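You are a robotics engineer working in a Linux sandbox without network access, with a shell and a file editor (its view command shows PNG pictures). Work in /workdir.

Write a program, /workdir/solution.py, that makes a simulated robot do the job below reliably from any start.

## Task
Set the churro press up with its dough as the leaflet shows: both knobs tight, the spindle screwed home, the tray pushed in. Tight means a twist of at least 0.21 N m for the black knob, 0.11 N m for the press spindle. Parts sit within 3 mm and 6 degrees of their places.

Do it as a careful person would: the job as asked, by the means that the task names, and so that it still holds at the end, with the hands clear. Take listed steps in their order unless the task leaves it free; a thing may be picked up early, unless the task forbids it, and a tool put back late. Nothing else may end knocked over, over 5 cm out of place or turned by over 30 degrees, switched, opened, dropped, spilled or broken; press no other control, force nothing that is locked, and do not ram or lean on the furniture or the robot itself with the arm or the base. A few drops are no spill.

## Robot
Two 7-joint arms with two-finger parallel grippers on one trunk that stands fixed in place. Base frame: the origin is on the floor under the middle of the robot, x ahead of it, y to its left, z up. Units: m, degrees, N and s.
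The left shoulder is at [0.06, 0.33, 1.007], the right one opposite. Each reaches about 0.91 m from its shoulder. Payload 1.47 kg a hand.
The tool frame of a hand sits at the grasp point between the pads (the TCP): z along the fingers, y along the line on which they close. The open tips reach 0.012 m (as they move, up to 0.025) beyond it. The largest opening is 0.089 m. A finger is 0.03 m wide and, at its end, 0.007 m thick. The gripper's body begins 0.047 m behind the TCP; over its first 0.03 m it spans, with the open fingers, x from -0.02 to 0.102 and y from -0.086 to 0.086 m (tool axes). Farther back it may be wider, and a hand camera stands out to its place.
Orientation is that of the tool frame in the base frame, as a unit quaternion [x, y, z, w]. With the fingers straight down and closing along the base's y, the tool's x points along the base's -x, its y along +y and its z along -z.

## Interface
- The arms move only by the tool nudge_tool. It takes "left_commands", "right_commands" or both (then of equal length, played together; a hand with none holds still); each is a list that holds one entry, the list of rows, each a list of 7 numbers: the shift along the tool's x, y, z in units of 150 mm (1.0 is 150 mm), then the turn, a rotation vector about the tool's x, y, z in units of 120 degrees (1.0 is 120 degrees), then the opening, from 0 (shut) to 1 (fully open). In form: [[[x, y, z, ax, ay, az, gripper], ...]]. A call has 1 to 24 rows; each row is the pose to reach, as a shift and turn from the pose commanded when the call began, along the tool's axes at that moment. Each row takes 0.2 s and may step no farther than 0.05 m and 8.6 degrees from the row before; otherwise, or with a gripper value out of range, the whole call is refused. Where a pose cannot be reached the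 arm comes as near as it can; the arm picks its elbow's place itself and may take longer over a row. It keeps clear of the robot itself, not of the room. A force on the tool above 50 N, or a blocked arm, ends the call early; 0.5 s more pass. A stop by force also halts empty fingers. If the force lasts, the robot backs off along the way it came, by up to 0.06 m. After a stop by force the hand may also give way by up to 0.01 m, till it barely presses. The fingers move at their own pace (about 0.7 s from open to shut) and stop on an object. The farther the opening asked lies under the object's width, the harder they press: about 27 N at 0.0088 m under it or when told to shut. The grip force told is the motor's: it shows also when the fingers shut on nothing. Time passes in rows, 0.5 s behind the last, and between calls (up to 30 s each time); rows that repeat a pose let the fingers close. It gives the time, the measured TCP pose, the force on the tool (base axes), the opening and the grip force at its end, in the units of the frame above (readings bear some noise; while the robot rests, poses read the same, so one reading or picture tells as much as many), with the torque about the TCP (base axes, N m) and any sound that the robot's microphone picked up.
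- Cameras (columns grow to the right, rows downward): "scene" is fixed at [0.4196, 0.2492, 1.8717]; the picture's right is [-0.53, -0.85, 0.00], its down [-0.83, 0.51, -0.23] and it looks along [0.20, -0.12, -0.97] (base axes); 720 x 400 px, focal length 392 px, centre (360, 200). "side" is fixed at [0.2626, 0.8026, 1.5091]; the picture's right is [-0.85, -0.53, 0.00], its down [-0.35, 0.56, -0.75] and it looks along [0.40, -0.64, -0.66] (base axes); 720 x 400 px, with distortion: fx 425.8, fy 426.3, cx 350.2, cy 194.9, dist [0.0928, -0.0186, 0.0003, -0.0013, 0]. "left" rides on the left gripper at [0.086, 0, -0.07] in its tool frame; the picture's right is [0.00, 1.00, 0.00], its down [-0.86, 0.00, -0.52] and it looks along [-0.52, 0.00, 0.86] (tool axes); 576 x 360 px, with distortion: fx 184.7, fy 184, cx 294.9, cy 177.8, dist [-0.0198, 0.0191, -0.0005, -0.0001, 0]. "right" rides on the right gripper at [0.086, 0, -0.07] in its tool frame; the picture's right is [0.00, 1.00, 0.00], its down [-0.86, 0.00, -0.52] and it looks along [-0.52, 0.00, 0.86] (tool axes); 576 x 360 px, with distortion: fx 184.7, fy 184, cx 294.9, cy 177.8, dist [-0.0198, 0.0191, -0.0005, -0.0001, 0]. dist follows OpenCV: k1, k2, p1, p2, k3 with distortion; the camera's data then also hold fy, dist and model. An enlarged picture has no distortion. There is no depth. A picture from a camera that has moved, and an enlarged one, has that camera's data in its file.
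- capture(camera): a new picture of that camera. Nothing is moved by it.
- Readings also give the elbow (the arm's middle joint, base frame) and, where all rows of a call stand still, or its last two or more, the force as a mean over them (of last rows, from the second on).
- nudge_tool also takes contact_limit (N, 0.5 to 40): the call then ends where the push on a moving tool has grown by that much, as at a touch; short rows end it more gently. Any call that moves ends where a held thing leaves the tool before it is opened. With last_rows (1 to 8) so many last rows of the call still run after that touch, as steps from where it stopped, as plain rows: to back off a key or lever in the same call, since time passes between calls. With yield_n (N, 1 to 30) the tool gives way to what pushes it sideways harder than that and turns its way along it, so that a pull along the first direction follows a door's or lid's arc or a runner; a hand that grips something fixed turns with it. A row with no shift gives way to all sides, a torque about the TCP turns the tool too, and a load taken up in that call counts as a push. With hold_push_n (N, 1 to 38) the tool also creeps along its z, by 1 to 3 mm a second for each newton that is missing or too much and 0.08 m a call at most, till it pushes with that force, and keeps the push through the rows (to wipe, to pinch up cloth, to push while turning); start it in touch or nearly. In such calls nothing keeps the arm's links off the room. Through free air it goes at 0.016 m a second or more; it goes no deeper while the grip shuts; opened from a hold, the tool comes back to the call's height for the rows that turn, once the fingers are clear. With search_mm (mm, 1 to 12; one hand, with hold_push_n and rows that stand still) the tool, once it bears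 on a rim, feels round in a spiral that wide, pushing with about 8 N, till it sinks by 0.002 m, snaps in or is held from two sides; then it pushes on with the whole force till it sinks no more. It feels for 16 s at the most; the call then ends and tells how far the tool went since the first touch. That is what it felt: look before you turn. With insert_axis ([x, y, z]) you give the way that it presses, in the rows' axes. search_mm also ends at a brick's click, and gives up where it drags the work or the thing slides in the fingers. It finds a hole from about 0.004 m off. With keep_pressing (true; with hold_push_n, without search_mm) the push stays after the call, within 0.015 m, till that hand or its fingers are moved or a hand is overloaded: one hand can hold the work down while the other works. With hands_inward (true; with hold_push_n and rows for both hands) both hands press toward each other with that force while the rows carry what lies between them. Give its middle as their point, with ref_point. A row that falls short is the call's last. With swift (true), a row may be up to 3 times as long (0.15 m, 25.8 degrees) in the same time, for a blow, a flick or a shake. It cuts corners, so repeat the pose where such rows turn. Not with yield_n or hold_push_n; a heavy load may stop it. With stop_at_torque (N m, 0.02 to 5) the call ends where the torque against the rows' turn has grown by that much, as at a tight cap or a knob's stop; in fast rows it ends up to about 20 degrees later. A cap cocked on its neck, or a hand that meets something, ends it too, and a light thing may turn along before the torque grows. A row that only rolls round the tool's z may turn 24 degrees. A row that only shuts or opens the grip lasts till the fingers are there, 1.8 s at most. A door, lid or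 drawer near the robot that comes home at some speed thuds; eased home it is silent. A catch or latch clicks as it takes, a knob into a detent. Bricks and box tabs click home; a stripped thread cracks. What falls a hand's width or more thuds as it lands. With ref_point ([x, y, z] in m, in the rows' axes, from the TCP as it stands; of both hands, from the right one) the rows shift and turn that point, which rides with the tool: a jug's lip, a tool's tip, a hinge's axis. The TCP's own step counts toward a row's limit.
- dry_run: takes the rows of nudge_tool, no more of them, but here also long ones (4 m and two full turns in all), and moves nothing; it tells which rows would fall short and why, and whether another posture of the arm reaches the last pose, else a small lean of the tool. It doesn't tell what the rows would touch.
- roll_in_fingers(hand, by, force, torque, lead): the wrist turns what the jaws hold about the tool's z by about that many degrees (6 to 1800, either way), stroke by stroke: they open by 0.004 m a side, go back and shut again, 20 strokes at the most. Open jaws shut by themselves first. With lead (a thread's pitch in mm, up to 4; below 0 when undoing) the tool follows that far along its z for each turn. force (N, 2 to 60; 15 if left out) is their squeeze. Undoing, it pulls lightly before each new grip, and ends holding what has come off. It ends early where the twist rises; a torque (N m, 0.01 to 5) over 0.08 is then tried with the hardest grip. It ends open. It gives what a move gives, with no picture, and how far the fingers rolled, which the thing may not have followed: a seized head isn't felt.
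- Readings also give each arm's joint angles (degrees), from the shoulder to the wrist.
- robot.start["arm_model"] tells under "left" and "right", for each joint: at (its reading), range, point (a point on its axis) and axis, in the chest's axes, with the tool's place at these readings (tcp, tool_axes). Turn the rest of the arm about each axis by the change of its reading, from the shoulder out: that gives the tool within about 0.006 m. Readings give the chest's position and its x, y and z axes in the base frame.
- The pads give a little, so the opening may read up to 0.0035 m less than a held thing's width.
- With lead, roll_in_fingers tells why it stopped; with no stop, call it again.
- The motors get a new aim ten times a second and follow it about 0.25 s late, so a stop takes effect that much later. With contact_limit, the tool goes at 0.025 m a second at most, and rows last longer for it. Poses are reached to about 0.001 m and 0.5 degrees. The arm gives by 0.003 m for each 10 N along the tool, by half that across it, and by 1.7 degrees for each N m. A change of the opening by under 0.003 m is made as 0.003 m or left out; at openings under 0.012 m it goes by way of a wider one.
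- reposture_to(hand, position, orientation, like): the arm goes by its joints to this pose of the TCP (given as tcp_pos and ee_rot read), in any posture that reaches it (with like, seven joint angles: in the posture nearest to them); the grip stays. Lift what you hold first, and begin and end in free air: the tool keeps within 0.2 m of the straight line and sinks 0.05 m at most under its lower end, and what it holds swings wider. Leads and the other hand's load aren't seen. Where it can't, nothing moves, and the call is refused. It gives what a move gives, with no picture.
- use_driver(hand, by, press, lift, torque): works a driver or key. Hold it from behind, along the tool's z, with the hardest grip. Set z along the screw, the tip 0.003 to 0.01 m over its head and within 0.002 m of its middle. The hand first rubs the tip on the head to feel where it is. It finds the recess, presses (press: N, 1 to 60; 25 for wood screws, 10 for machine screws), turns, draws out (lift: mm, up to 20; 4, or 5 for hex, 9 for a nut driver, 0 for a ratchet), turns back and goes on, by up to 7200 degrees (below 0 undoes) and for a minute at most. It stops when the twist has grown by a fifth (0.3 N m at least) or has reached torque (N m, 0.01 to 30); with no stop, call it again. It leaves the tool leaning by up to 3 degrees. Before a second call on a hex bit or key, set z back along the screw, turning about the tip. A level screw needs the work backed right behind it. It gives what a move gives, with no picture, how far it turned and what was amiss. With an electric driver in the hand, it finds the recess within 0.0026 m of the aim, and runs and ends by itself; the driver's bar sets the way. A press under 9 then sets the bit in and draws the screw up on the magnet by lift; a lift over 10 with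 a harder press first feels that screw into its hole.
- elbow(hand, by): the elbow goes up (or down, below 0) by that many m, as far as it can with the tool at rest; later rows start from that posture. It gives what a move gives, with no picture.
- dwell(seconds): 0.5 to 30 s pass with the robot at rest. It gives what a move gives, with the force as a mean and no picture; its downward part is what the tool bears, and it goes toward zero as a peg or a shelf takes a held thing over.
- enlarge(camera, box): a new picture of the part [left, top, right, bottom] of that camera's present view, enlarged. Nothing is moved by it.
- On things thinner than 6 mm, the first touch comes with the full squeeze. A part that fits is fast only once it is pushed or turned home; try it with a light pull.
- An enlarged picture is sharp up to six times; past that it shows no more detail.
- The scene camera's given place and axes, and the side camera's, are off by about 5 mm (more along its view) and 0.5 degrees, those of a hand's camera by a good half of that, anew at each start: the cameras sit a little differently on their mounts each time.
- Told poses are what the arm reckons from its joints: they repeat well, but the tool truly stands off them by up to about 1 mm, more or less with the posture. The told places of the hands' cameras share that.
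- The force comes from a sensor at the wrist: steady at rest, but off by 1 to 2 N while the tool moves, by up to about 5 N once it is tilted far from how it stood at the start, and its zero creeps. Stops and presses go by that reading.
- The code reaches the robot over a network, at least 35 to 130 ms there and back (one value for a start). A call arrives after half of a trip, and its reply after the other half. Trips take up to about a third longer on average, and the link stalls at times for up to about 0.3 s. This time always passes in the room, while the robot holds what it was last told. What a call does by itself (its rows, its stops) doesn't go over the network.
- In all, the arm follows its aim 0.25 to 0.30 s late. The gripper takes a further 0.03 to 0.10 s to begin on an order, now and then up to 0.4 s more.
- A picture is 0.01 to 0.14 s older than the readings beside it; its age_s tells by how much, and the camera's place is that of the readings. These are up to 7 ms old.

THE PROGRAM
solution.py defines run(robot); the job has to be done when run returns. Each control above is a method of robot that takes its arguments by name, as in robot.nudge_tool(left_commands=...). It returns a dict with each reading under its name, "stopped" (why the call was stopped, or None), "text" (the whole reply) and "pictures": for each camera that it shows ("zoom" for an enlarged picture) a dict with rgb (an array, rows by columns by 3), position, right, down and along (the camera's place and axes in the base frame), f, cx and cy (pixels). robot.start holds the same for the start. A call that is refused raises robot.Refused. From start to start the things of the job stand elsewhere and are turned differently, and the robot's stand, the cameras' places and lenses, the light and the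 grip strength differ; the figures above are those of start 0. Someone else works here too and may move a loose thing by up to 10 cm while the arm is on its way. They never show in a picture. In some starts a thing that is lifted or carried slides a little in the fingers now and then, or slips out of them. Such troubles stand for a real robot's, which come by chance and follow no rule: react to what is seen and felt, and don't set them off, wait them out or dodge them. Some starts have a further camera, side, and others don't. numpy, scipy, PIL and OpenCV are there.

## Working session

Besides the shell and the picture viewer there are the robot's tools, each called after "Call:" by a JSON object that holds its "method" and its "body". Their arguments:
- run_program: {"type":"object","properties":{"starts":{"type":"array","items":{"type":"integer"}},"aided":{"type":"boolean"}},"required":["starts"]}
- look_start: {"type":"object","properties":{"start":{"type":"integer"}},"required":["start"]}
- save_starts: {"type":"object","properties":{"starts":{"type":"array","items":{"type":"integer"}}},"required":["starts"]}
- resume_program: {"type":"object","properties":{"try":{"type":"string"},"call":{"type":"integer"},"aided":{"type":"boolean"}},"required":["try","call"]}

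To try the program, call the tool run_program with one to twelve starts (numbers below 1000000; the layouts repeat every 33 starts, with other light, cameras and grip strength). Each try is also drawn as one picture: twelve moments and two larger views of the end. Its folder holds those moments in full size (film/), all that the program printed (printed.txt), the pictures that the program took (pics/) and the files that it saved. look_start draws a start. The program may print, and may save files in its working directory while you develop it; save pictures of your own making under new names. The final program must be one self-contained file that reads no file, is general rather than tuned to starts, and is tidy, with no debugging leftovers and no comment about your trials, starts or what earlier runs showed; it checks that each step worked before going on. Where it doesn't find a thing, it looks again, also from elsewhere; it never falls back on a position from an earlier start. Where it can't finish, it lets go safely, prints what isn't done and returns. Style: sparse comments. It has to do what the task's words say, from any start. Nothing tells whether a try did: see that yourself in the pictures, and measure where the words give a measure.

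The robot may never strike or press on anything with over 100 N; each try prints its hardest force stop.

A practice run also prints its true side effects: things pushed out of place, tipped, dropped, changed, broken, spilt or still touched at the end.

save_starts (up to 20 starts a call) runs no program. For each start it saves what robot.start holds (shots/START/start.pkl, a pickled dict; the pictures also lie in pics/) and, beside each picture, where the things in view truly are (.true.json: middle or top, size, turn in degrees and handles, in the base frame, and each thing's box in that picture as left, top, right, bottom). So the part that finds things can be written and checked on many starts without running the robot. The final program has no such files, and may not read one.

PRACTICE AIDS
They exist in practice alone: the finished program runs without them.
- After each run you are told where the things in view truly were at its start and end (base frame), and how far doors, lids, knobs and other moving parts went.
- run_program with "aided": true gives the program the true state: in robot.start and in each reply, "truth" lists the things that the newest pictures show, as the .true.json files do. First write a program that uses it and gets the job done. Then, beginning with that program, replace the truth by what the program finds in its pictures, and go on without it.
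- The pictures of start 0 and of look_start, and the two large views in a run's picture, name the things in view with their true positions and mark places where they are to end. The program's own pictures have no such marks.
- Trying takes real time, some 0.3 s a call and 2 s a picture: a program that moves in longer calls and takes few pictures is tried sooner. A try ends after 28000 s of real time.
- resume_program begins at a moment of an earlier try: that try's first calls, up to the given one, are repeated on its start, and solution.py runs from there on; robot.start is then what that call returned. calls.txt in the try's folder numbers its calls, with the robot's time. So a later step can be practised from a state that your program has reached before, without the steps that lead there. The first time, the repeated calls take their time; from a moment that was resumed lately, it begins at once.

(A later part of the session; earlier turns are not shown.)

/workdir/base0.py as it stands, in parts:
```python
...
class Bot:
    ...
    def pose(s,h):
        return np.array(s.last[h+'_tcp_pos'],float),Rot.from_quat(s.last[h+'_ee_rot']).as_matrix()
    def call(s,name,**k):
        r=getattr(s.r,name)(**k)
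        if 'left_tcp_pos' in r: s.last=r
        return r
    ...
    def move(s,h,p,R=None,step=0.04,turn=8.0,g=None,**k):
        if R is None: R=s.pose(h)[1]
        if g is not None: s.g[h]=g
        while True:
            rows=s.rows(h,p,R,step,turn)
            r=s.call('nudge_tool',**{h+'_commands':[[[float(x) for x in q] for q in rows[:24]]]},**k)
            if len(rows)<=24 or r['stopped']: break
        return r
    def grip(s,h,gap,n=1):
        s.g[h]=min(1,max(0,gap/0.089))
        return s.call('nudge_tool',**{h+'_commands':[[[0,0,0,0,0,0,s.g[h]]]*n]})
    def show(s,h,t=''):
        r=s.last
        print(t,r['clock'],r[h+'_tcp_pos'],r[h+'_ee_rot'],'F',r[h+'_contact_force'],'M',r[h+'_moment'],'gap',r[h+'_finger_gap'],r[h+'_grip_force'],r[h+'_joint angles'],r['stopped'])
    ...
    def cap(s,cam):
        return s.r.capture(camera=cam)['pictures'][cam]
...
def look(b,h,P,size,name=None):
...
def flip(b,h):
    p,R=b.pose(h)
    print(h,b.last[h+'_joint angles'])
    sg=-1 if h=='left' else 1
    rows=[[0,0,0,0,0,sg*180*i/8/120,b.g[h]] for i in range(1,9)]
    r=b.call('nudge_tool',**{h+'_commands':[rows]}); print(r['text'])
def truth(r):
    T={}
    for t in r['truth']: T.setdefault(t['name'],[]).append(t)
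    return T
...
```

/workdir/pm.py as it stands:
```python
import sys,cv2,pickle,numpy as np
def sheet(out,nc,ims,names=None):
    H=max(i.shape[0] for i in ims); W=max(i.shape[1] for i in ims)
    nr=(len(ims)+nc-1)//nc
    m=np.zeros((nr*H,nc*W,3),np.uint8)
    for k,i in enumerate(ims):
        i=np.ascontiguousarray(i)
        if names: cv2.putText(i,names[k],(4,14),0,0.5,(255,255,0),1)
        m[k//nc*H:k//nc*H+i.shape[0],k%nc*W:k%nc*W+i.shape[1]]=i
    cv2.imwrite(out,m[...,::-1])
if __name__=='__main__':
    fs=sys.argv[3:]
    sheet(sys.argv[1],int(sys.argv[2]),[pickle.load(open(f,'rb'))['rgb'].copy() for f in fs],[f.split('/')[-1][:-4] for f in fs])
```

View /workdir/pics/a.png

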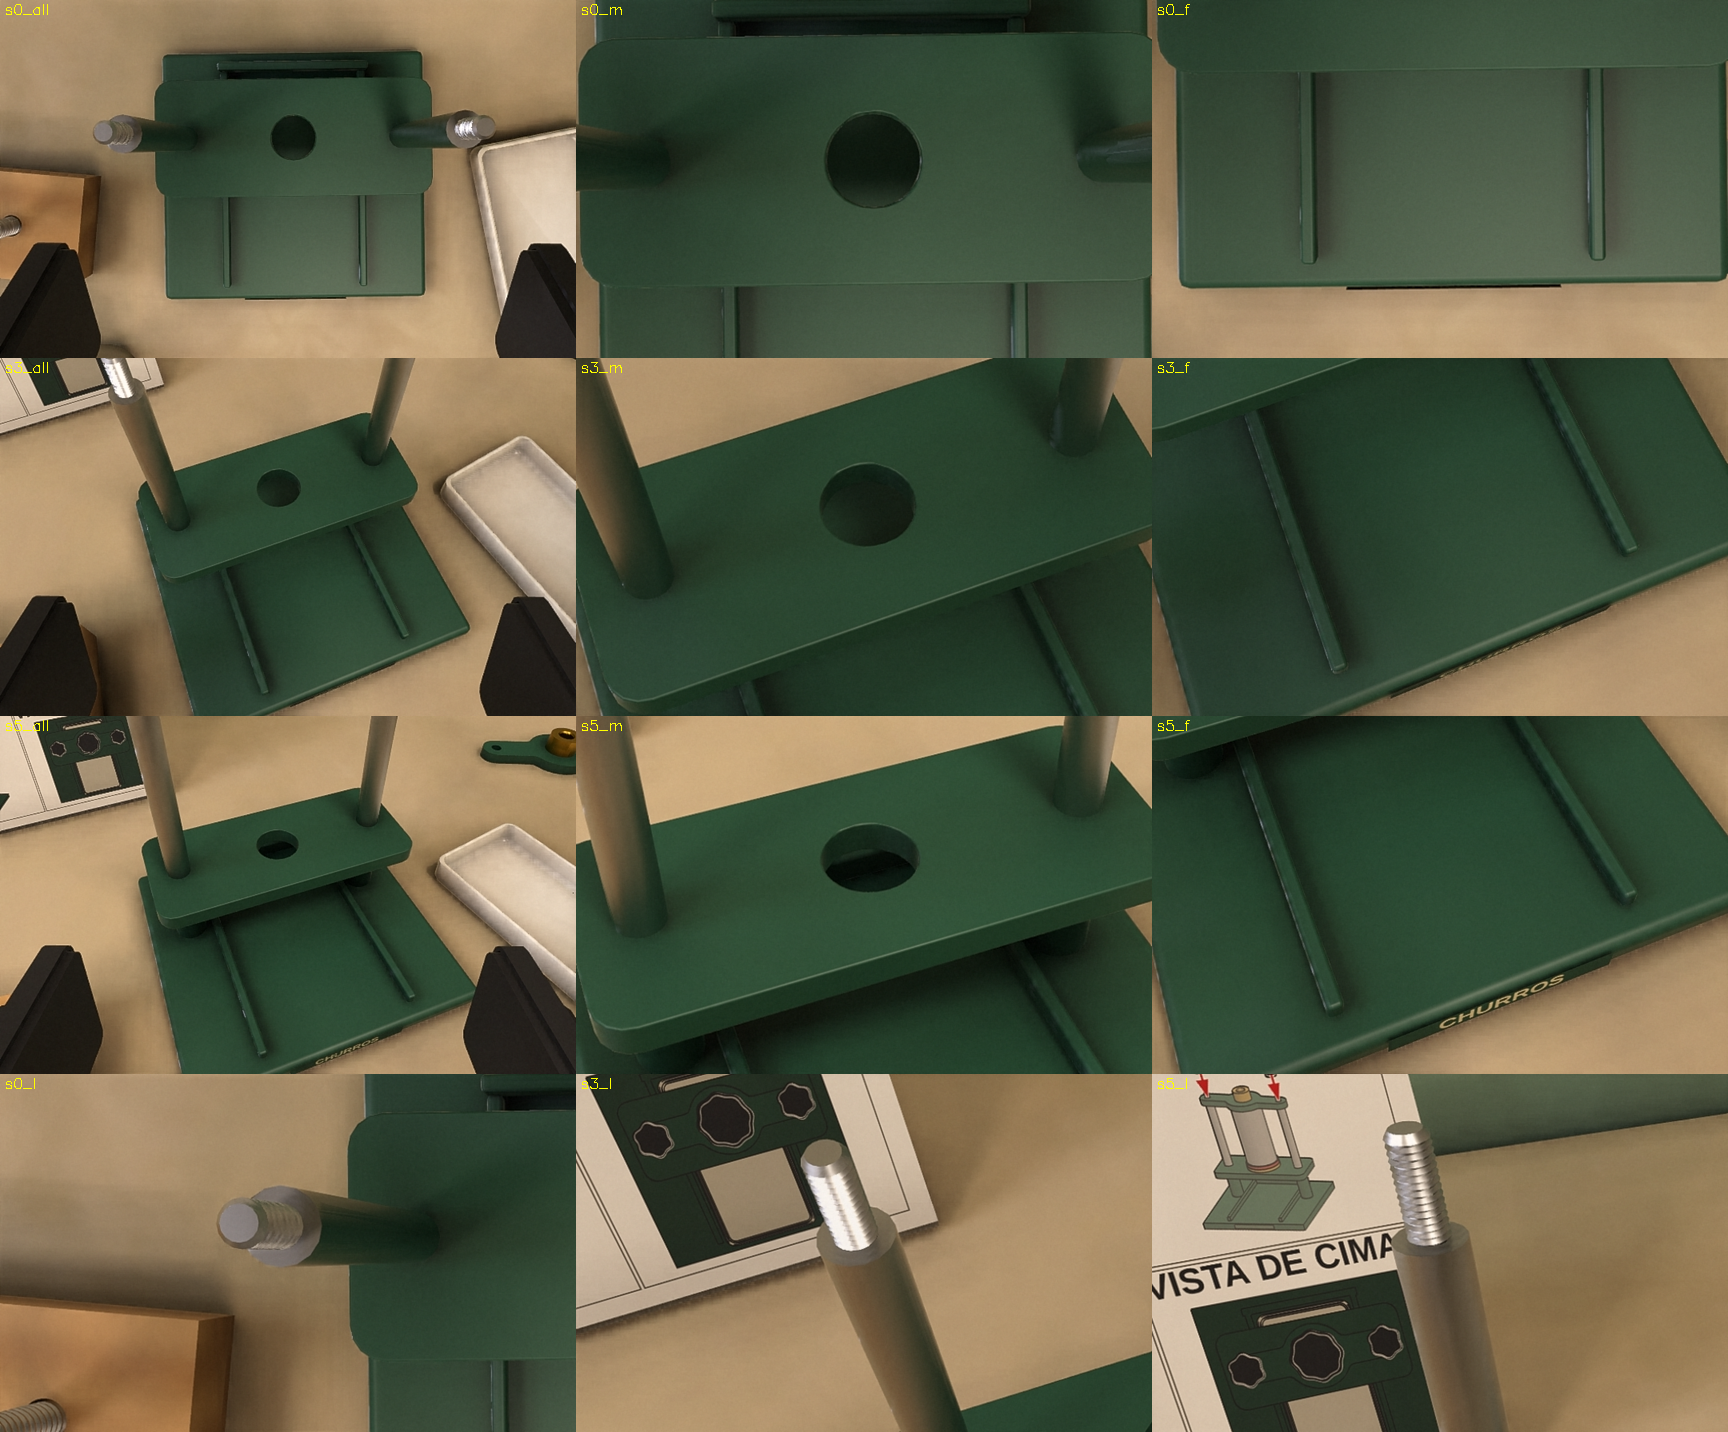

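View /workdir/pics/b.png

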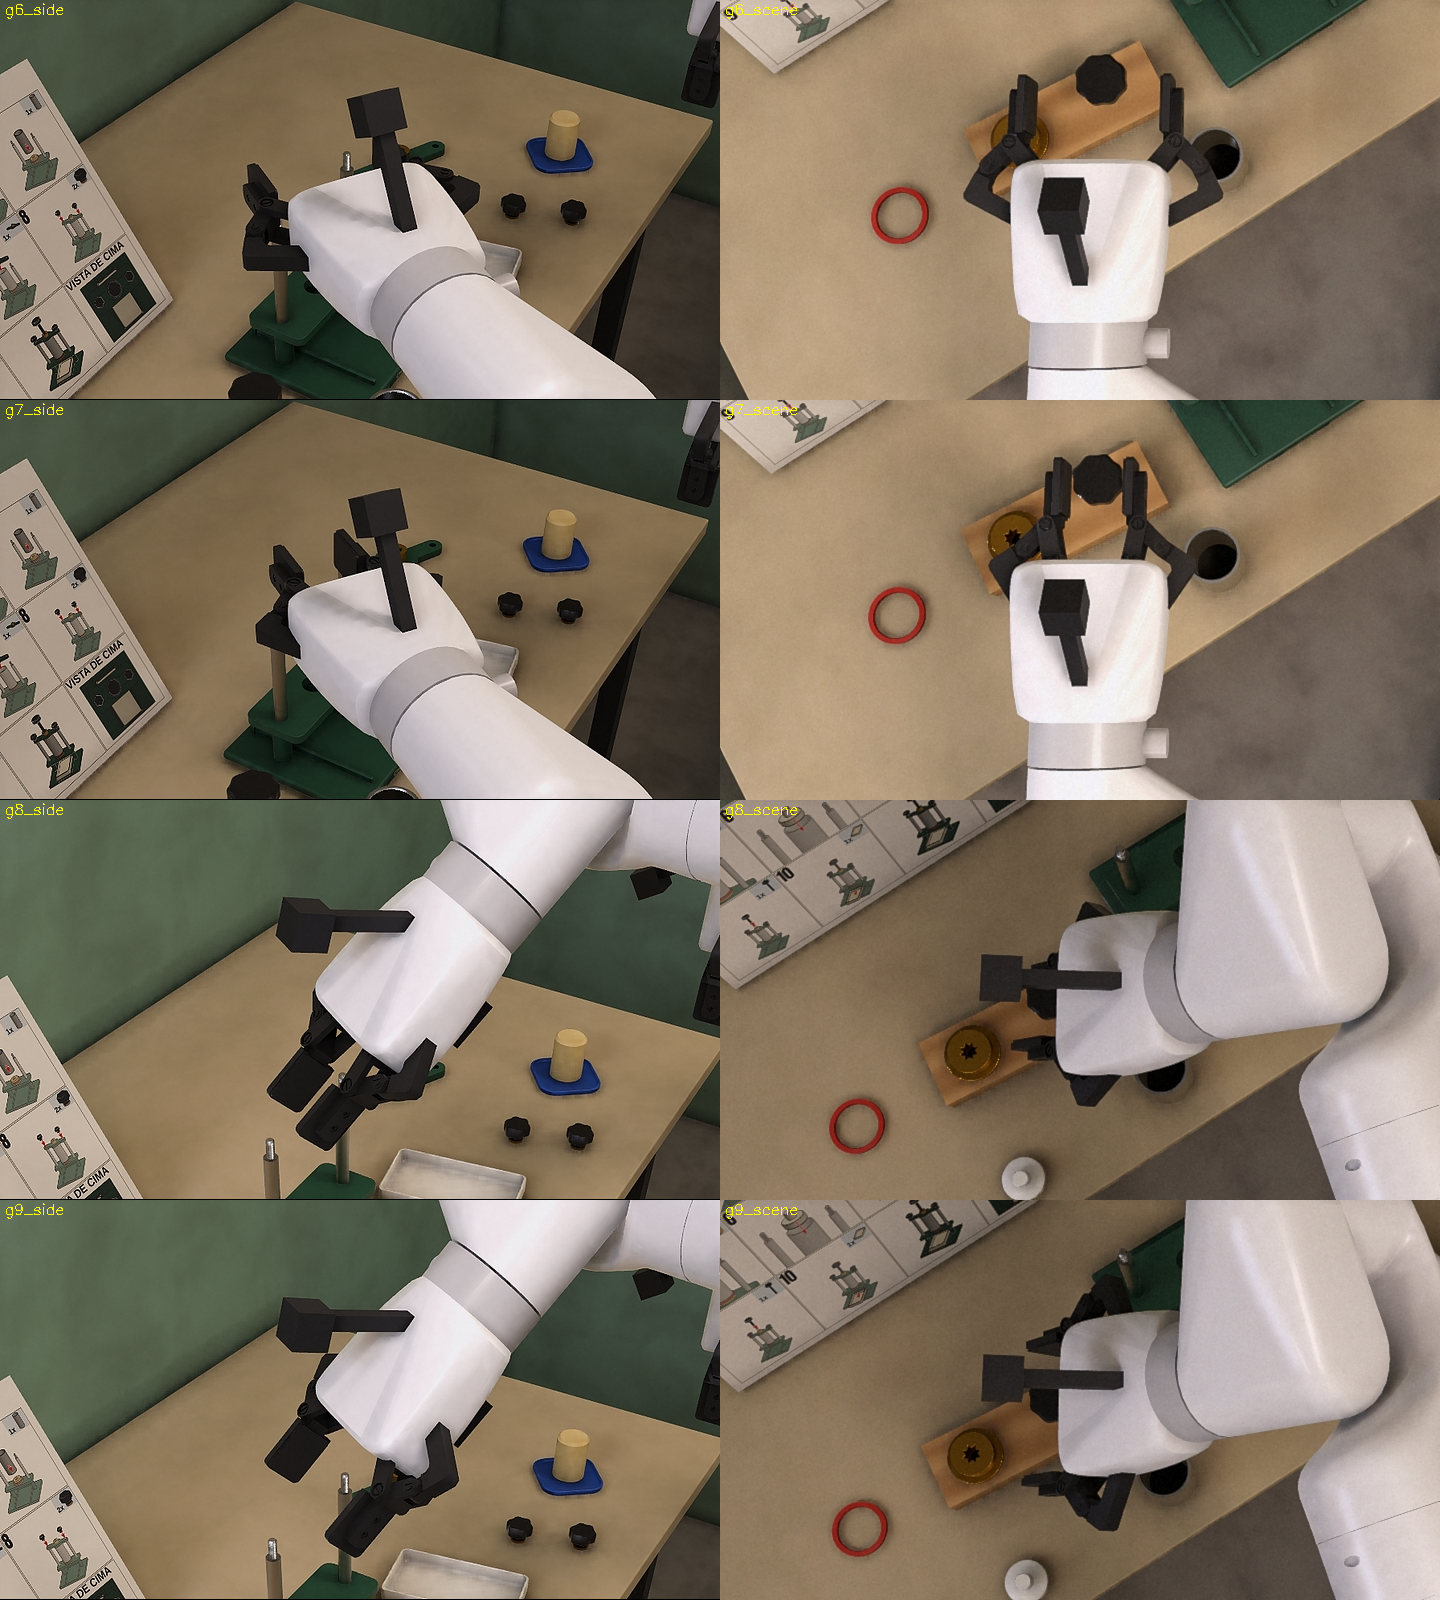

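```bash
cd /workdir; cat > t2.py <<'E'
import pickle,numpy as np
from scipy.optimize import least_squares
from scipy.spatial.transform import Rotation as Rot
L=lambda n: pickle.load(open(f'runs/006_start0/{n}.pkl','rb'))
def ray(p,u,v):
    d=p['along']+p['right']*(u-p['cx'])/p['f']+p['down']*(v-p['cy'])/p['f']; return np.array(p['position']),d/np.linalg.norm(d)
def tri(obs):
    A=0;b=0
    for n,u,v in obs:
        c,d=ray(L(n),u,v); M=np.eye(3)-np.outer(d,d); A=A+M;b=b+M@c
    return np.linalg.solve(A,b)
S=lambda P:np.round((Rot.from_euler('z',89,degrees=True).apply(P-[0.705,0.122,0.74]))*1000,1)
print('hole',S(tri([('s0_m',297,159),('s3_m',292,146),('s5_m',293,142)])))
print('stud l',S(tri([('s0_l',239,148),('s3_l',247,82),('s5_l',250,55)])))
print('shoulder l',S(tri([('s0_l',283,151),('s3_l',280,160),('s5_l',278,164)])))
print('rail l',S(tri([('s0_f',157,263),('s3_f',188,311),('s5_f',181,292)])))
print('rail r',S(tri([('s0_f',446,259),('s3_f',478,190),('s5_f',476,179)])))
def bp(n,u,v,z):
    c,d=ray(L(n),u,v); return S(c+d*(0.74+z-c[2])/d[2])
for q in [(163,55),(421,51),(425,295),(166,298)]: print('base',bp('s0_all',*q,0.008))
for q in [(156,137),(432,137),(294,79),(294,196),(272,137),(316,137)]: print('shelf',bp('s0_all',*q,0.06))
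for q in [(218,61),(368,60),(218,68)]: print('stop',bp('s0_all',*q,0.02))
E
python3 t2.py
```

```text
hole [ 3.2 26.  68.9]
stud l [-60.5  26.2 201. ]
shoulder l [-60.   26.3 181.5]
rail l [-44.  -75.   17.5]
rail r [ 49.5 -75.   18.1]
base [-87.   86.3   8. ]
base [94.3 86.2  8. ]
base [ 94.4 -85.6   8. ]
base [-87.9 -84.4   8. ]
shelf [-79.5  27.6  60. ]
shelf [86.7 24.8 60. ]
shelf [ 4.1 61.1 60. ]
shelf [ 2.9 -9.3 60. ]
shelf [-9.7 26.4 60. ]
shelf [16.8 26.  60. ]
stop [-46.9  79.4  20. ]
stop [55.  78.5 20. ]
stop [-46.9  74.7  20. ]
```

```bash
cd /workdir; cat > v0.py <<'E'
import pickle,numpy as np,cv2,math
from scipy.optimize import least_squares
from scipy.ndimage import map_coordinates
from scipy.spatial.transform import Rotation as Rot
def rz(a): 
    c,s=math.cos(math.radians(a)),math.sin(math.radians(a)); return np.array([[c,-s,0],[s,c,0],[0,0,1.]])
class View:
    def __init__(s,p,fix=np.zeros(6)):
        s.c0=np.array(p['position'],float); s.R0=np.array([p['right'],p['down'],p['along']],float).T
        s.f,s.cx,s.cy=p['f'],p['cx'],p['cy']; s.rgb=p['rgb']
        s.img=cv2.GaussianBlur(np.sqrt(p['rgb'].astype(np.float32)+4),(0,0),0.8)
        s.mount(fix)
    def mount(s,fix):
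        s.c=s.c0+s.R0@fix[:3]; s.R=s.R0@Rot.from_rotvec(fix[3:]).as_matrix()
    def px(s,P):
        q=(np.asarray(P)-s.c)@s.R
        return q[...,:2]/q[...,2:]*s.f+[s.cx-.5,s.cy-.5]
    def at(s,uv):
        return np.stack([map_coordinates(s.img[...,k],[uv[...,1],uv[...,0]],order=1,mode='nearest') for k in range(3)],-1)
    def edges(s,P,T,r):
        uv=s.px(P); t=s.px(P+T*1e-4)-uv; t/=np.linalg.norm(t,axis=1)[:,None]; n=t[:,::-1]*[1,-1]
        k=np.arange(-r-1,r+1.01,0.5)
        prof=sum(s.at(uv[:,None]+n[:,None]*k[None,:,None]+t[:,None]*j) for j in(-1.5,0,1.5))/3
        g=np.linalg.norm(prof[:,2:]-prof[:,:-2],axis=2); k=k[1:-1]
        i=np.argmax((g*np.exp(-0.5*(k/r)**2))[:,1:-1],1)+1; j=np.arange(len(P))
        a,b,c=g[j,i-1],g[j,i],g[j,i+1]
        ok=(b>=a)&(b>=c)&(b>0.06)
        d=k[i]+0.25*(a-c)/np.minimum(a-2*b+c,-1e-9)
        H,W=s.rgb.shape[:2]
        ok&=(uv[:,0]>r+2)&(uv[:,0]<W-r-3)&(uv[:,1]>r+2)&(uv[:,1]<H-r-3)
        return uv+n*d[:,None],n,ok,b
def circ(x,y,z,r,n=48):
    a=np.arange(n)*2*np.pi/n; c,s=np.cos(a),np.sin(a)
    return np.c_[x+r*c,y+r*s,np.full(n,z)],np.c_[-s,c,0*c]
def line(a,b,n=24):
    a,b=np.array(a,float),np.array(b,float); t=(np.arange(n)+.5)/n
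    return a+(b-a)*t[:,None],np.tile((b-a)/np.linalg.norm(b-a),(n,1))
def rect(x0,x1,y0,y1,z,m,n=24):
    return [line([x0+m,y0,z],[x1-m,y0,z],n),line([x1,y0+m,z],[x1,y1-m,z],n),line([x1-m,y1,z],[x0+m,y1,z],n),line([x0,y1-m,z],[x0,y0+m,z],n)]
def draw(v,P,col=(255,0,255),k=1):
    im=cv2.resize(v.rgb,None,fx=k,fy=k,interpolation=cv2.INTER_CUBIC)
    for u in v.px(P): cv2.circle(im,tuple(np.round(((u+.5)*k-.5)*16).astype(int)),12,col,-1,cv2.LINE_AA,4)
    return im
E
cat > t3.py <<'E'
from v0 import *
from pm import sheet
L=lambda n: pickle.load(open(f'runs/006_start0/{n}.pkl','rb'))
names=[f's{k}_{t}' for k in range(6) for t in('all','m','l','r','f')]
V=[View(L(n)) for n in names]
D=dict(x=730,y=121.5,yaw=-89,fx=-3,fy=0,fz=0,ax=0,ay=0,az=0,bx=90,b0=-110,b1=60,bz=10,sx=80,sy=34,sz=68,hr=12.5,px=60,pr=3.2,pz=200,qr=6,qz=180,rz_=18,r0=44,r1=48,ry=-100)
keys=list(D); x=np.array([D[k] for k in keys],float)
def model(x):
    d=dict(zip(keys,x))
    parts=rect(-d['bx'],d['bx'],d['b0'],d['b1'],d['bz'],6)+rect(-d['sx'],d['sx'],-d['sy'],d['sy'],d['sz'],10)+[circ(0,0,d['sz'],d['hr'])]
    for s in(-1,1): parts+=[circ(s*d['px'],0,d['pz'],d['pr'],24),circ(s*d['px'],0,d['qz'],d['qr'],24)]
    for s in(-1,1): parts+=rect(*sorted([s*d['r0'],s*d['r1']]),d['ry'],-45,d['rz_'],0.5,10)[1::2]
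    P=np.vstack([p for p,t in parts])/1000;T=np.vstack([t for p,t in parts]); I=np.concatenate([[i]*len(p) for i,(p,t) in enumerate(parts)])
    R=rz(d['yaw']); fix=np.r_[d['fx'],d['fy'],d['fz'],0,0,0]/1000; fix[3:]=np.radians([d['ax'],d['ay'],d['az']])
    return P@R.T+[d['x']/1000,d['y']/1000,0.74],T@R.T,I,fix
for it,r in enumerate([4,3,2,1.5,1,.8,.6,.6]):
    P,T,I,fix=model(x); obs=[]
    for v in V:
        v.mount(fix); sc=v.f/np.linalg.norm(P.mean(0)-v.c)/1000
        e,n,ok,g=v.edges(P,T,max(2,r*sc))
        out=np.cross(T,[0,0,1.]); ok&=(I>=4)|(np.einsum('ij,ij->i',out,v.c-P)<0)
        ok&=(I<13)|(np.einsum('ij,ij->i',out,v.c-P)<0)
        obs.append((e,n,ok))
    def res(y):
        P,T,I,fix=model(y); o=[]
        for v,(e,n,ok) in zip(V,obs):
            v.mount(fix); o.append(((v.px(P[ok])-e[ok])*n[ok]).sum(1))
        w=np.ones(len(y))*(30 if it<2 else 0.3); w[:9]=0.01; w[keys.index('pz')]=100
        return np.r_[np.concatenate(o),(y-[D[k] for k in keys])*w]
    s=least_squares(res,x,loss='cauchy',f_scale=0.7); x=s.x
    print(np.median(abs(s.fun)).round(2),{k:float(round(a,2)) for k,a in zip(keys,x)})
P,T,I,fix=model(x)
sheet('pics/a.png',3,[draw(V[i],P) for i in(0,1,2,15,16,17,25,26,27,4,19,23)])
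E
python3 t3.py
```

```text
0.84 {'x': 729.95, 'y': 121.49, 'yaw': -88.77, 'fx': -1.13, 'fy': 0.26, 'fz': 2.46, 'ax': -0.13, 'ay': -0.2, 'az': -0.37, 'bx': 89.56, 'b0': -110.64, 'b1': 59.15, 'bz': 12.09, 'sx': 80.21, 'sy': 34.0, 'sz': 69.56, 'hr': 12.91, 'px': 61.18, 'pr': 3.82, 'pz': 199.3, 'qr': 6.01, 'qz': 180.0, 'rz_': 18.0, 'r0': 44.44, 'r1': 47.99, 'ry': -100.0}
0.59 {'x': 729.96, 'y': 121.59, 'yaw': -89.26, 'fx': -0.63, 'fy': 0.7, 'fz': 3.95, 'ax': -0.05, 'ay': -0.3, 'az': 0.05, 'bx': 89.17, 'b0': -110.0, 'b1': 58.96, 'bz': 11.94, 'sx': 79.8, 'sy': 33.87, 'sz': 69.48, 'hr': 12.97, 'px': 61.91, 'pr': 3.95, 'pz': 198.24, 'qr': 6.78, 'qz': 180.01, 'rz_': 18.0, 'r0': 44.01, 'r1': 47.94, 'ry': -100.0}
0.51 {'x': 730.05, 'y': 121.55, 'yaw': -89.5, 'fx': -0.59, 'fy': 0.52, 'fz': 3.83, 'ax': -0.07, 'ay': -0.31, 'az': 0.26, 'bx': 89.27, 'b0': -110.07, 'b1': 59.0, 'bz': 11.53, 'sx': 79.84, 'sy': 33.89, 'sz': 69.48, 'hr': 12.98, 'px': 61.95, 'pr': 3.98, 'pz': 198.41, 'qr': 6.91, 'qz': 180.21, 'rz_': 20.55, 'r0': 44.45, 'r1': 47.5, 'ry': -99.92}
0.46 {'x': 730.09, 'y': 121.56, 'yaw': -89.53, 'fx': -0.58, 'fy': 0.49, 'fz': 2.81, 'ax': -0.08, 'ay': -0.31, 'az': 0.27, 'bx': 89.54, 'b0': -110.38, 'b1': 59.15, 'bz': 11.47, 'sx': 80.12, 'sy': 34.01, 'sz': 69.48, 'hr': 13.03, 'px': 62.15, 'pr': 4.01, 'pz': 198.85, 'qr': 6.95, 'qz': 180.69, 'rz_': 20.49, 'r0': 44.59, 'r1': 47.65, 'ry': -99.99}
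0.43 {'x': 730.07, 'y': 121.59, 'yaw': -89.55, 'fx': -0.62, 'fy': 0.43, 'fz': 3.82, 'ax': -0.09, 'ay': -0.31, 'az': 0.3, 'bx': 89.33, 'b0': -110.05, 'b1': 58.96, 'bz': 11.38, 'sx': 79.85, 'sy': 33.9, 'sz': 69.44, 'hr': 12.97, 'px': 61.94, 'pr': 3.99, 'pz': 198.46, 'qr': 6.93, 'qz': 180.31, 'rz_': 20.56, 'r0': 44.45, 'r1': 47.49, 'ry': -100.0}
0.4 {'x': 730.04, 'y': 121.61, 'yaw': -89.56, 'fx': -0.6, 'fy': 0.44, 'fz': 4.7, 'ax': -0.09, 'ay': -0.32, 'az': 0.31, 'bx': 89.17, 'b0': -109.77, 'b1': 58.87, 'bz': 11.22, 'sx': 79.64, 'sy': 33.79, 'sz': 69.41, 'hr': 12.93, 'px': 61.77, 'pr': 3.98, 'pz': 198.07, 'qr': 6.9, 'qz': 179.93, 'rz_': 20.62, 'r0': 44.32, 'r1': 47.37, 'ry': -100.0}
0.35 {'x': 730.03, 'y': 121.64, 'yaw': -89.58, 'fx': -0.63, 'fy': 0.46, 'fz': 5.25, 'ax': -0.09, 'ay': -0.32, 'az': 0.33, 'bx': 89.04, 'b0': -109.6, 'b1': 58.8, 'bz': 11.13, 'sx': 79.48, 'sy': 33.73, 'sz': 69.39, 'hr': 12.9, 'px': 61.66, 'pr': 3.97, 'pz': 197.85, 'qr': 6.89, 'qz': 179.74, 'rz_': 20.74, 'r0': 44.24, 'r1': 47.27, 'ry': -100.0}
0.34 {'x': 730.0, 'y': 121.65, 'yaw': -89.6, 'fx': -0.65, 'fy': 0.49, 'fz': 6.11, 'ax': -0.09, 'ay': -0.32, 'az': 0.35, 'bx': 88.83, 'b0': -109.32, 'b1': 58.68, 'bz': 11.1, 'sx': 79.26, 'sy': 33.63, 'sz': 69.37, 'hr': 12.86, 'px': 61.49, 'pr': 3.96, 'pz': 197.48, 'qr': 6.87, 'qz': 179.41, 'rz_': 20.81, 'r0': 44.12, 'r1': 47.14, 'ry': -100.0}
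```

View /workdir/pics/a.png

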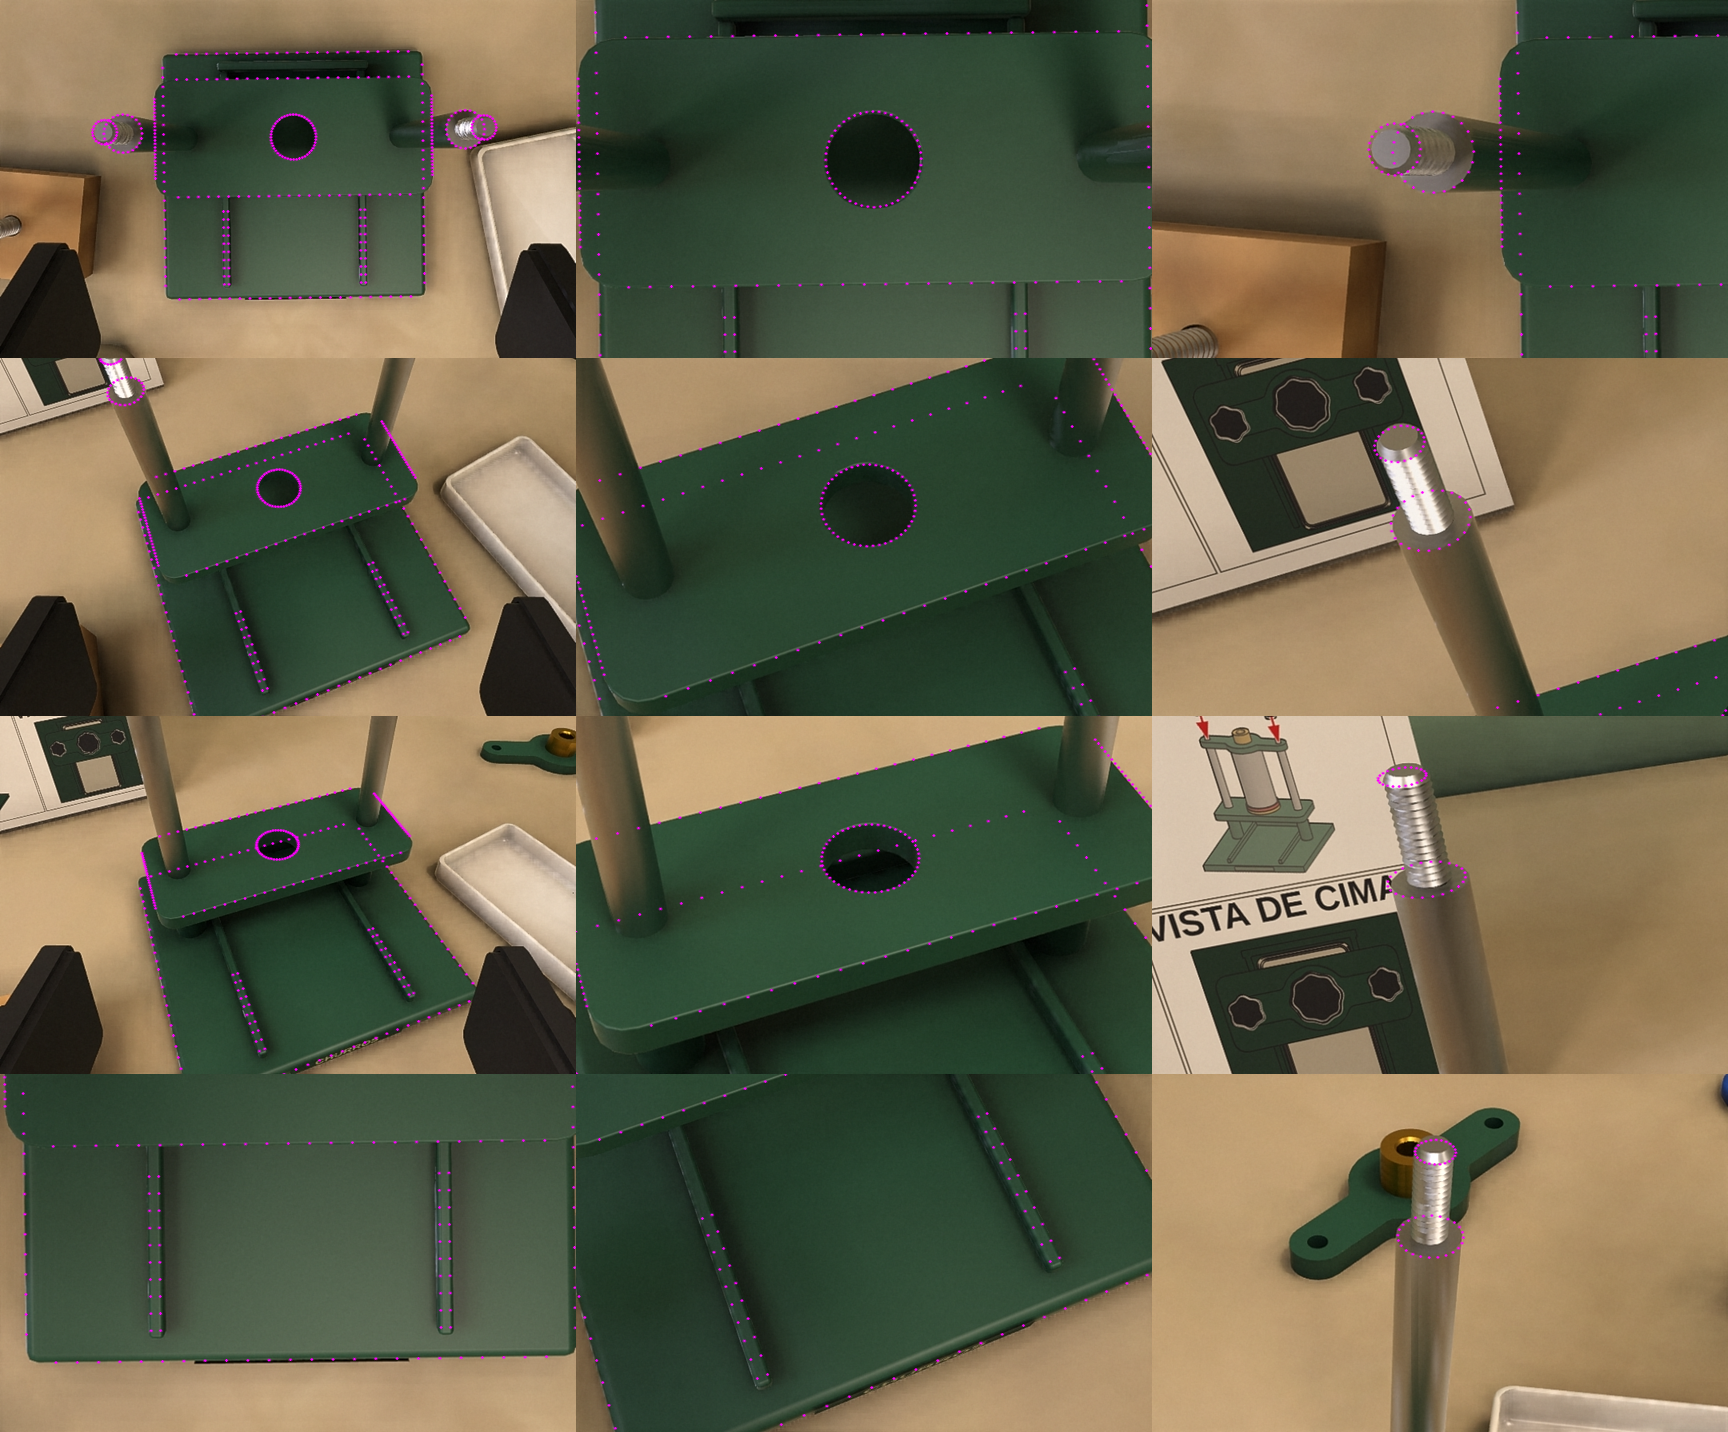

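```bash
cd /workdir; cat > k0.py <<'E'
import numpy as np, math, pickle, json, glob
from scipy.spatial.transform import Rotation as Rot
def over(yaw=0.0,pitch=0.0):
    return Rot.from_euler('z',yaw,degrees=True).as_matrix()@Rot.from_euler('y',-pitch,degrees=True).as_matrix()@np.diag([1.,-1,-1])
def spin(a,t):
    K=np.array([[0,-a[2],a[1]],[a[2],0,-a[0]],[-a[1],a[0],0]]); return np.eye(3)+math.sin(t)*K+(1-math.cos(t))*K@K
class Chain:
    def __init__(s,start,h):
        m=start['arm_model'][h]; c=np.array(start['chest position'])
        s.at=np.radians(m['at']); s.lo,s.hi=np.radians(m['range']).T
        s.pt=np.array(m['point'])+c; s.ax=np.array(m['axis']); s.ax/=np.linalg.norm(s.ax,axis=1)[:,None]
        s.tcp=np.array(m['tcp'])+c; s.R=np.array(m['tool_axes']).T
    def fk(s,q):
        R=np.eye(3);t=np.zeros(3);pts=[];axs=[]
        for i in range(7):
            p=R@s.pt[i]+t;a=R@s.ax[i];pts.append(p);axs.append(a)
            S=spin(a,q[i]-s.at[i]); R=S@R; t=S@(t-p)+p
        return R@s.tcp+t,R@s.R,np.array(pts),np.array(axs)
    def ik(s,p,R,q,rest=None,n=80):
        q=q.copy()
        for i in range(n):
            p0,R0,pts,axs=s.fk(q)
            e=np.r_[p-p0,0.3*Rot.from_matrix(R@R0.T).as_rotvec()]
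            J=np.vstack([np.cross(axs,p0-pts).T,0.3*axs.T])
            Ji=J.T@np.linalg.inv(J@J.T+1e-4*np.eye(6))
            d=Ji@e
            if rest is not None and i<n-15: d+=(np.eye(7)-Ji@J)@(0.2*(rest-q))
            d*=min(1,0.3/max(abs(d).max(),1e-9))
            q=np.clip(q+d,s.lo+0.05,s.hi-0.05)
            if abs(d).max()<1e-4: break
        return q,np.linalg.norm(e)
def layout(s):
    T={}
    for f in sorted(glob.glob(f'shots/{s}/pics/*.true.json')):
        for t in json.load(open(f))['things']:
            if t not in T.setdefault(t['name'],[]): T[t['name']].append(t)
    return T
E
cat > t4.py <<'E'
from k0 import *
def minp(h,P,m=0.01):
    sh=np.array([0.06,0.33 if h=='left' else -0.33,1.007]); r=np.hypot(*(P[:2]-sh[:2]))
    for th in range(0,90):
        t=math.radians(th)
        if math.hypot(r-0.247*math.sin(t)-0.076*math.cos(t),P[2]+0.247*math.cos(t)-0.076*math.sin(t)-1.007)<0.6488-m: return th
    return 99
for s in range(23):
    T=layout(s); st=T['press stand'][0]; y=math.radians(st['yaw']); u=np.array([math.cos(y),math.sin(y),0]); v=np.array([-u[1],u[0],0])
    A=np.array(st['centre'])+0.025*v; A[2]=0.74
    z=lambda P,h:P+[0,0,h]
    C=lambda n,i=0:np.array(T[n][i]['centre'])
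    print(s,A[:2].round(3),st['yaw']+90,'L: die',minp('left',C('star die')),'seal',minp('left',C('barrel seal')),'spin',minp('left',C('press spindle')+[0,0,.15]),'ax',minp('left',z(A,.09)),minp('left',z(A,.32)),'posts',minp('left',z(A-.062*u,.22)),minp('left',z(A+.062*u,.22)),'knobs',minp('left',C('black knob')),minp('left',C('black knob',1)),
      '| R: yoke',minp('right',C('press yoke')),'ax',minp('right',z(A,.25)),'posts',minp('right',z(A-.062*u,.22)),minp('right',z(A+.062*u,.22)))
d=pickle.load(open('shots/0/start.pkl','rb'))
for h,P in(('left',[0.73,0.12,0.95]),('right',[0.73,0.12,0.95])):
  ch=Chain(d,h)
  for pitch in(20,35,50):
    for yaw in range(-80,101,20):
        best=None
        for q3 in(-1,-0.5,0,0.5,1):
            rest=np.array([0.3,0.5,q3,1.5,0,0.5,0]); q,e=ch.ik(np.array(P),over(yaw,pitch),rest,rest)
            if e<1e-3 and (best is None or abs(q3)<best[0]): best=(abs(q3),q)
        print(h,pitch,yaw,None if best is None else np.degrees(best[1]).round())
E
python3 t4.py
```

```text
0 [0.73  0.122] 1.0 L: die 0 seal 0 spin 0 ax 0 13 posts 1 9 knobs 10 18 | R: yoke 14 ax 31 posts 39 21
1 [0.68  0.079] 1.0 L: die 0 seal 0 spin 2 ax 0 6 posts 0 3 knobs 34 0 | R: yoke 11 ax 15 posts 21 7
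2 [0.681 0.081] 6.0 L: die 17 seal 0 spin 14 ax 0 6 posts 0 4 knobs 6 18 | R: yoke 0 ax 16 posts 21 8
3 [0.688 0.094] -4.0 L: die 0 seal 0 spin 7 ax 0 7 posts 0 2 knobs 0 12 | R: yoke 0 ax 19 posts 26 9
4 [0.708 0.106] -27.0 L: die 1 seal 0 spin 0 ax 0 10 posts 4 0 knobs 7 27 | R: yoke 8 ax 24 posts 36 10
5 [0.663 0.122] 25.0 L: die 0 seal 0 spin 0 ax 0 0 posts 0 0 knobs 7 19 | R: yoke 12 ax 18 posts 19 13
6 [0.724 0.084] -13.0 L: die 0 seal 0 spin 0 ax 0 14 posts 5 8 knobs 0 3 | R: yoke 0 ax 24 posts 34 13
7 [0.732 0.127] -8.0 L: die 0 seal 0 spin 0 ax 0 13 posts 3 7 knobs 0 6 | R: yoke 0 ax 32 posts 43 20
8 [0.705 0.147] 4.0 L: die 0 seal 0 spin 0 ax 0 7 posts 0 3 knobs 2 3 | R: yoke 0 ax 29 posts 37 20
9 [0.736 0.128] 18.0 L: die 0 seal 0 spin 0 ax 0 13 posts 0 13 knobs 0 36 | R: yoke 7 ax 33 posts 36 27
10 [0.678 0.117] 25.0 L: die 0 seal 0 spin 0 ax 0 3 posts 0 4 knobs 2 11 | R: yoke 0 ax 20 posts 21 16
11 [0.687 0.103] -34.0 L: die 2 seal 0 spin 0 ax 0 6 posts 1 0 knobs 1 17 | R: yoke 14 ax 20 posts 32 5
12 [0.766 0.092] 8.0 L: die 0 seal 0 spin 0 ax 8 22 posts 8 20 knobs 22 0 | R: yoke 0 ax 34 posts 40 27
13 [0.663 0.104] -1.0 L: die 4 seal 0 spin 0 ax 0 1 posts 0 0 knobs 3 16 | R: yoke 8 ax 15 posts 22 6
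14 [0.756 0.104] -14.0 L: die 0 seal 0 spin 0 ax 5 19 posts 11 12 knobs 5 16 | R: yoke 1 ax 34 posts 47 21
15 [0.73 0.13] -7.0 L: die 0 seal 0 spin 0 ax 0 12 posts 2 7 knobs 9 0 | R: yoke 0 ax 32 posts 43 20
16 [0.702 0.07 ] 0.0 L: die 0 seal 0 spin 0 ax 0 11 posts 0 8 knobs 3 26 | R: yoke 11 ax 18 posts 24 10
17 [0.685 0.147] 0.0 L: die 0 seal 0 spin 0 ax 0 3 posts 0 0 knobs 0 0 | R: yoke 0 ax 25 posts 33 15
18 [0.722 0.086] -13.0 L: die 0 seal 0 spin 0 ax 0 14 posts 4 8 knobs 6 37 | R: yoke 13 ax 24 posts 34 13
19 [0.734 0.08 ] -1.0 L: die 0 seal 0 spin 0 ax 2 16 posts 4 13 knobs 5 99 | R: yoke 15 ax 26 posts 33 17
20 [0.671 0.13 ] -1.0 L: die 0 seal 0 spin 0 ax 0 1 posts 0 0 knobs 0 35 | R: yoke 6 ax 20 posts 28 10
21 [0.672 0.119] 21.0 L: die 0 seal 0 spin 0 ax 0 2 posts 0 2 knobs 0 99 | R: yoke 17 ax 19 posts 21 14
22 [0.657 0.115] 22.0 L: die 0 seal 0 spin 0 ax 0 0 posts 0 0 knobs 0 0 | R: yoke 8 ax 16 posts 18 11
left 20 -80 [  1.  45.  19.  60.   5.  68. -68.]
left 20 -60 [  3.  38.  15.  72.   6.  56. -49.]
left 20 -40 [  9.  34.   9.  79.   4.  49. -27.]
left 20 -20 [16. 33.  1. 82.  1. 46. -3.]
left 20 0 [24. 34. -7. 80. -4. 48. 21.]
left 20 20 [ 30.  37. -13.  74.  -6.  54.  43.]
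left 20 40 [ 33.  43. -18.  64.  -6.  65.  63.]
left 20 60 [ 32.  53. -20.  46.  -4.  79.  81.]
left 20 80 None
left 20 100 None
left 35 -80 [-11.  43.  30.  72.  16.  57. -77.]
left 35 -60 [ -9.  34.  27.  87.  18.  39. -61.]
left 35 -40 [ -2.  29.  20.  96.  13.  25. -37.]
left 35 -20 [ 15.  26.   3. 100.   2.  19.  -5.]
left 35 0 [ 33.  28. -16.  98. -11.  23.  29.]
left 35 20 [ 43.  32. -26.  90. -17.  35.  56.]
left 35 40 [ 46.  40. -29.  77. -17.  52.  74.]
left 35 60 [ 42.  53. -29.  54. -12.  74.  87.]
left 35 80 None
left 35 100 None
left 50 -80 [-24.  47.  44.  79.  23.  50. -88.]
left 50 -60 [-36.  47.  60.  98.   4.  22. -62.]
left 50 -40 [-29.  37.  50. 108.  -8.   2. -30.]
left 50 -20 [ 10.  26.   8. 111.  -2.  -7.  -3.]
left 50 0 [ 58.  34. -43. 109.   8.  -1.  22.]
left 50 20 [ 72.  46. -60. 101.   1.  16.  53.]
left 50 40 [ 62.  45. -47.  85. -22.  43.  84.]
left 50 60 [ 51.  56. -38.  58. -20.  72.  94.]
left 50 80 None
left 50 100 None
right 20 -80 None
right 20 -60 None
right 20 -40 None
right 20 -20 None
right 20 0 None
right 20 20 None
right 20 40 None
right 20 60 None
right 20 80 None
right 20 100 None
right 35 -80 None
right 35 -60 None
right 35 -40 None
right 35 -20 None
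right 35 0 [ 46.  58. -16.  46. -11.  50.  45.]
right 35 20 [39. 50. -7. 60. -7. 37. 21.]
right 35 40 [29. 49.  7. 62. -2. 34. -7.]
right 35 60 [ 21.  54.  19.  54.   3.  43. -34.]
right 35 80 None
right 35 100 None
right 50 -80 None
right 50 -60 None
right 50 -40 None
right 50 -20 [ 54.  68. -31.  35. -19.  58.  73.]
right 50 0 [ 59.  54. -35.  68. -14.  27.  57.]
right 50 20 [ 50.  47. -22.  78.  -4.   9.  26.]
right 50 40 [24. 45. 12. 80. -3.  6. -8.]
right 50 60 [  7.  52.  37.  73.   2.  18. -41.]
right 50 80 [  8.  61.  39.  54.  12.  43. -67.]
right 50 100 None
```

```bash
cd /workdir; cat >> base0.py <<'E'
def fine(b,h,p,R,n=2,**k):
    b.move(h,p,R,**k)
    for i in range(n):
        p0,R0=b.pose(h)
        if np.linalg.norm(p0-p)<0.0002: break
        b.move(h,p,R)
E
cat base0.py > solution.py; cat >> solution.py <<'E'
def run(robot):
    b=Bot(robot); T=truth(robot.start)
    flip(b,'left'); flip(b,'right')
    C=lambda n,i=0: np.array(T[n][i]['centre'])
    h='left'; R=over(10,35)
    p=np.array([0.62,0.55,0.85])
    for i in range(5):
        b.move(h,p,R); b.show(h,'conv')
    b.grip(h,0.055); b.show(h)
    b.move(h,[0.62,0.55,0.785],R); b.show(h)
    r=b.move(h,[0.62,0.55,0.755],R,step=0.002,contact_limit=3); b.show(h,'table'); print(r['text'][:300])
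    r=b.call('dwell',seconds=0.5); b.show(h)
    r=b.call('nudge_tool',left_commands=[[[0,0,0,0,0,0,b.g[h]]]]); b.show(h,'zero row')
    p0,_=b.pose(h); zt=p0[2]
    b.move(h,p0+[0,0,0.04],R); b.show(h,'up 40')
    b.grip(h,0.066)
    c=C('barrel seal'); fw=np.array([math.cos(math.radians(10)),math.sin(math.radians(10)),0])
    q=np.r_[c[:2],zt+0.0015]-0.001*fw
    b.move(h,q+[0,0,0.03],R); fine(b,h,q,R); b.show(h)
    for g in(0.058,0.055,0.052,0.049,0.046):
        b.grip(h,g); b.show(h,f'seal {g}'); look(b,h,c,0.08,f'seal{g}')
        if g==0.052:
            b.move(h,q+[0,0,0.03],R); b.show(h); look(b,h,c+[0,0,0.03],0.08,f'seal_up'); fine(b,h,q,R)
    b.grip(h,0.066); b.move(h,q+[0,0,0.1],R); look(b,h,c,0.08,'seal_after')
    h='right'; R=over(0,45); c=C('chilled dough')
    b.move(h,c+[0,0,0.12],R,g=0.6); q=c+[-0.005,0,0.032]; fine(b,h,q,R)
    for g in(0.046,0.043,0.040,0.037,0.034):
        b.grip(h,g); b.show(h,f'dough {g}'); look(b,h,c+[0,0,0.029],0.08,f'dough{g}')
    b.grip(h,0.055); b.move(h,c+[-0.04,0,0.1],R); look(b,h,c+[0,0,0.029],0.08,'dough_after')
    b.move(h,[0.55,-0.3,1.0],R)
    h='left'; R=over(-20,35); b.move(h,[0.6,0.4,1.0],R,g=0); c=C('press stand')
    b.move(h,[0.60,0.122,1.0],R); b.move(h,[0.58,0.122,0.772],R); b.show(h)
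    r=b.move(h,[0.64,0.122,0.772],R,step=0.003,contact_limit=30); b.show(h,'push')
    b.move(h,[0.55,0.122,0.9],R); b.cap('scene')
E
```

```text
(no output)
```

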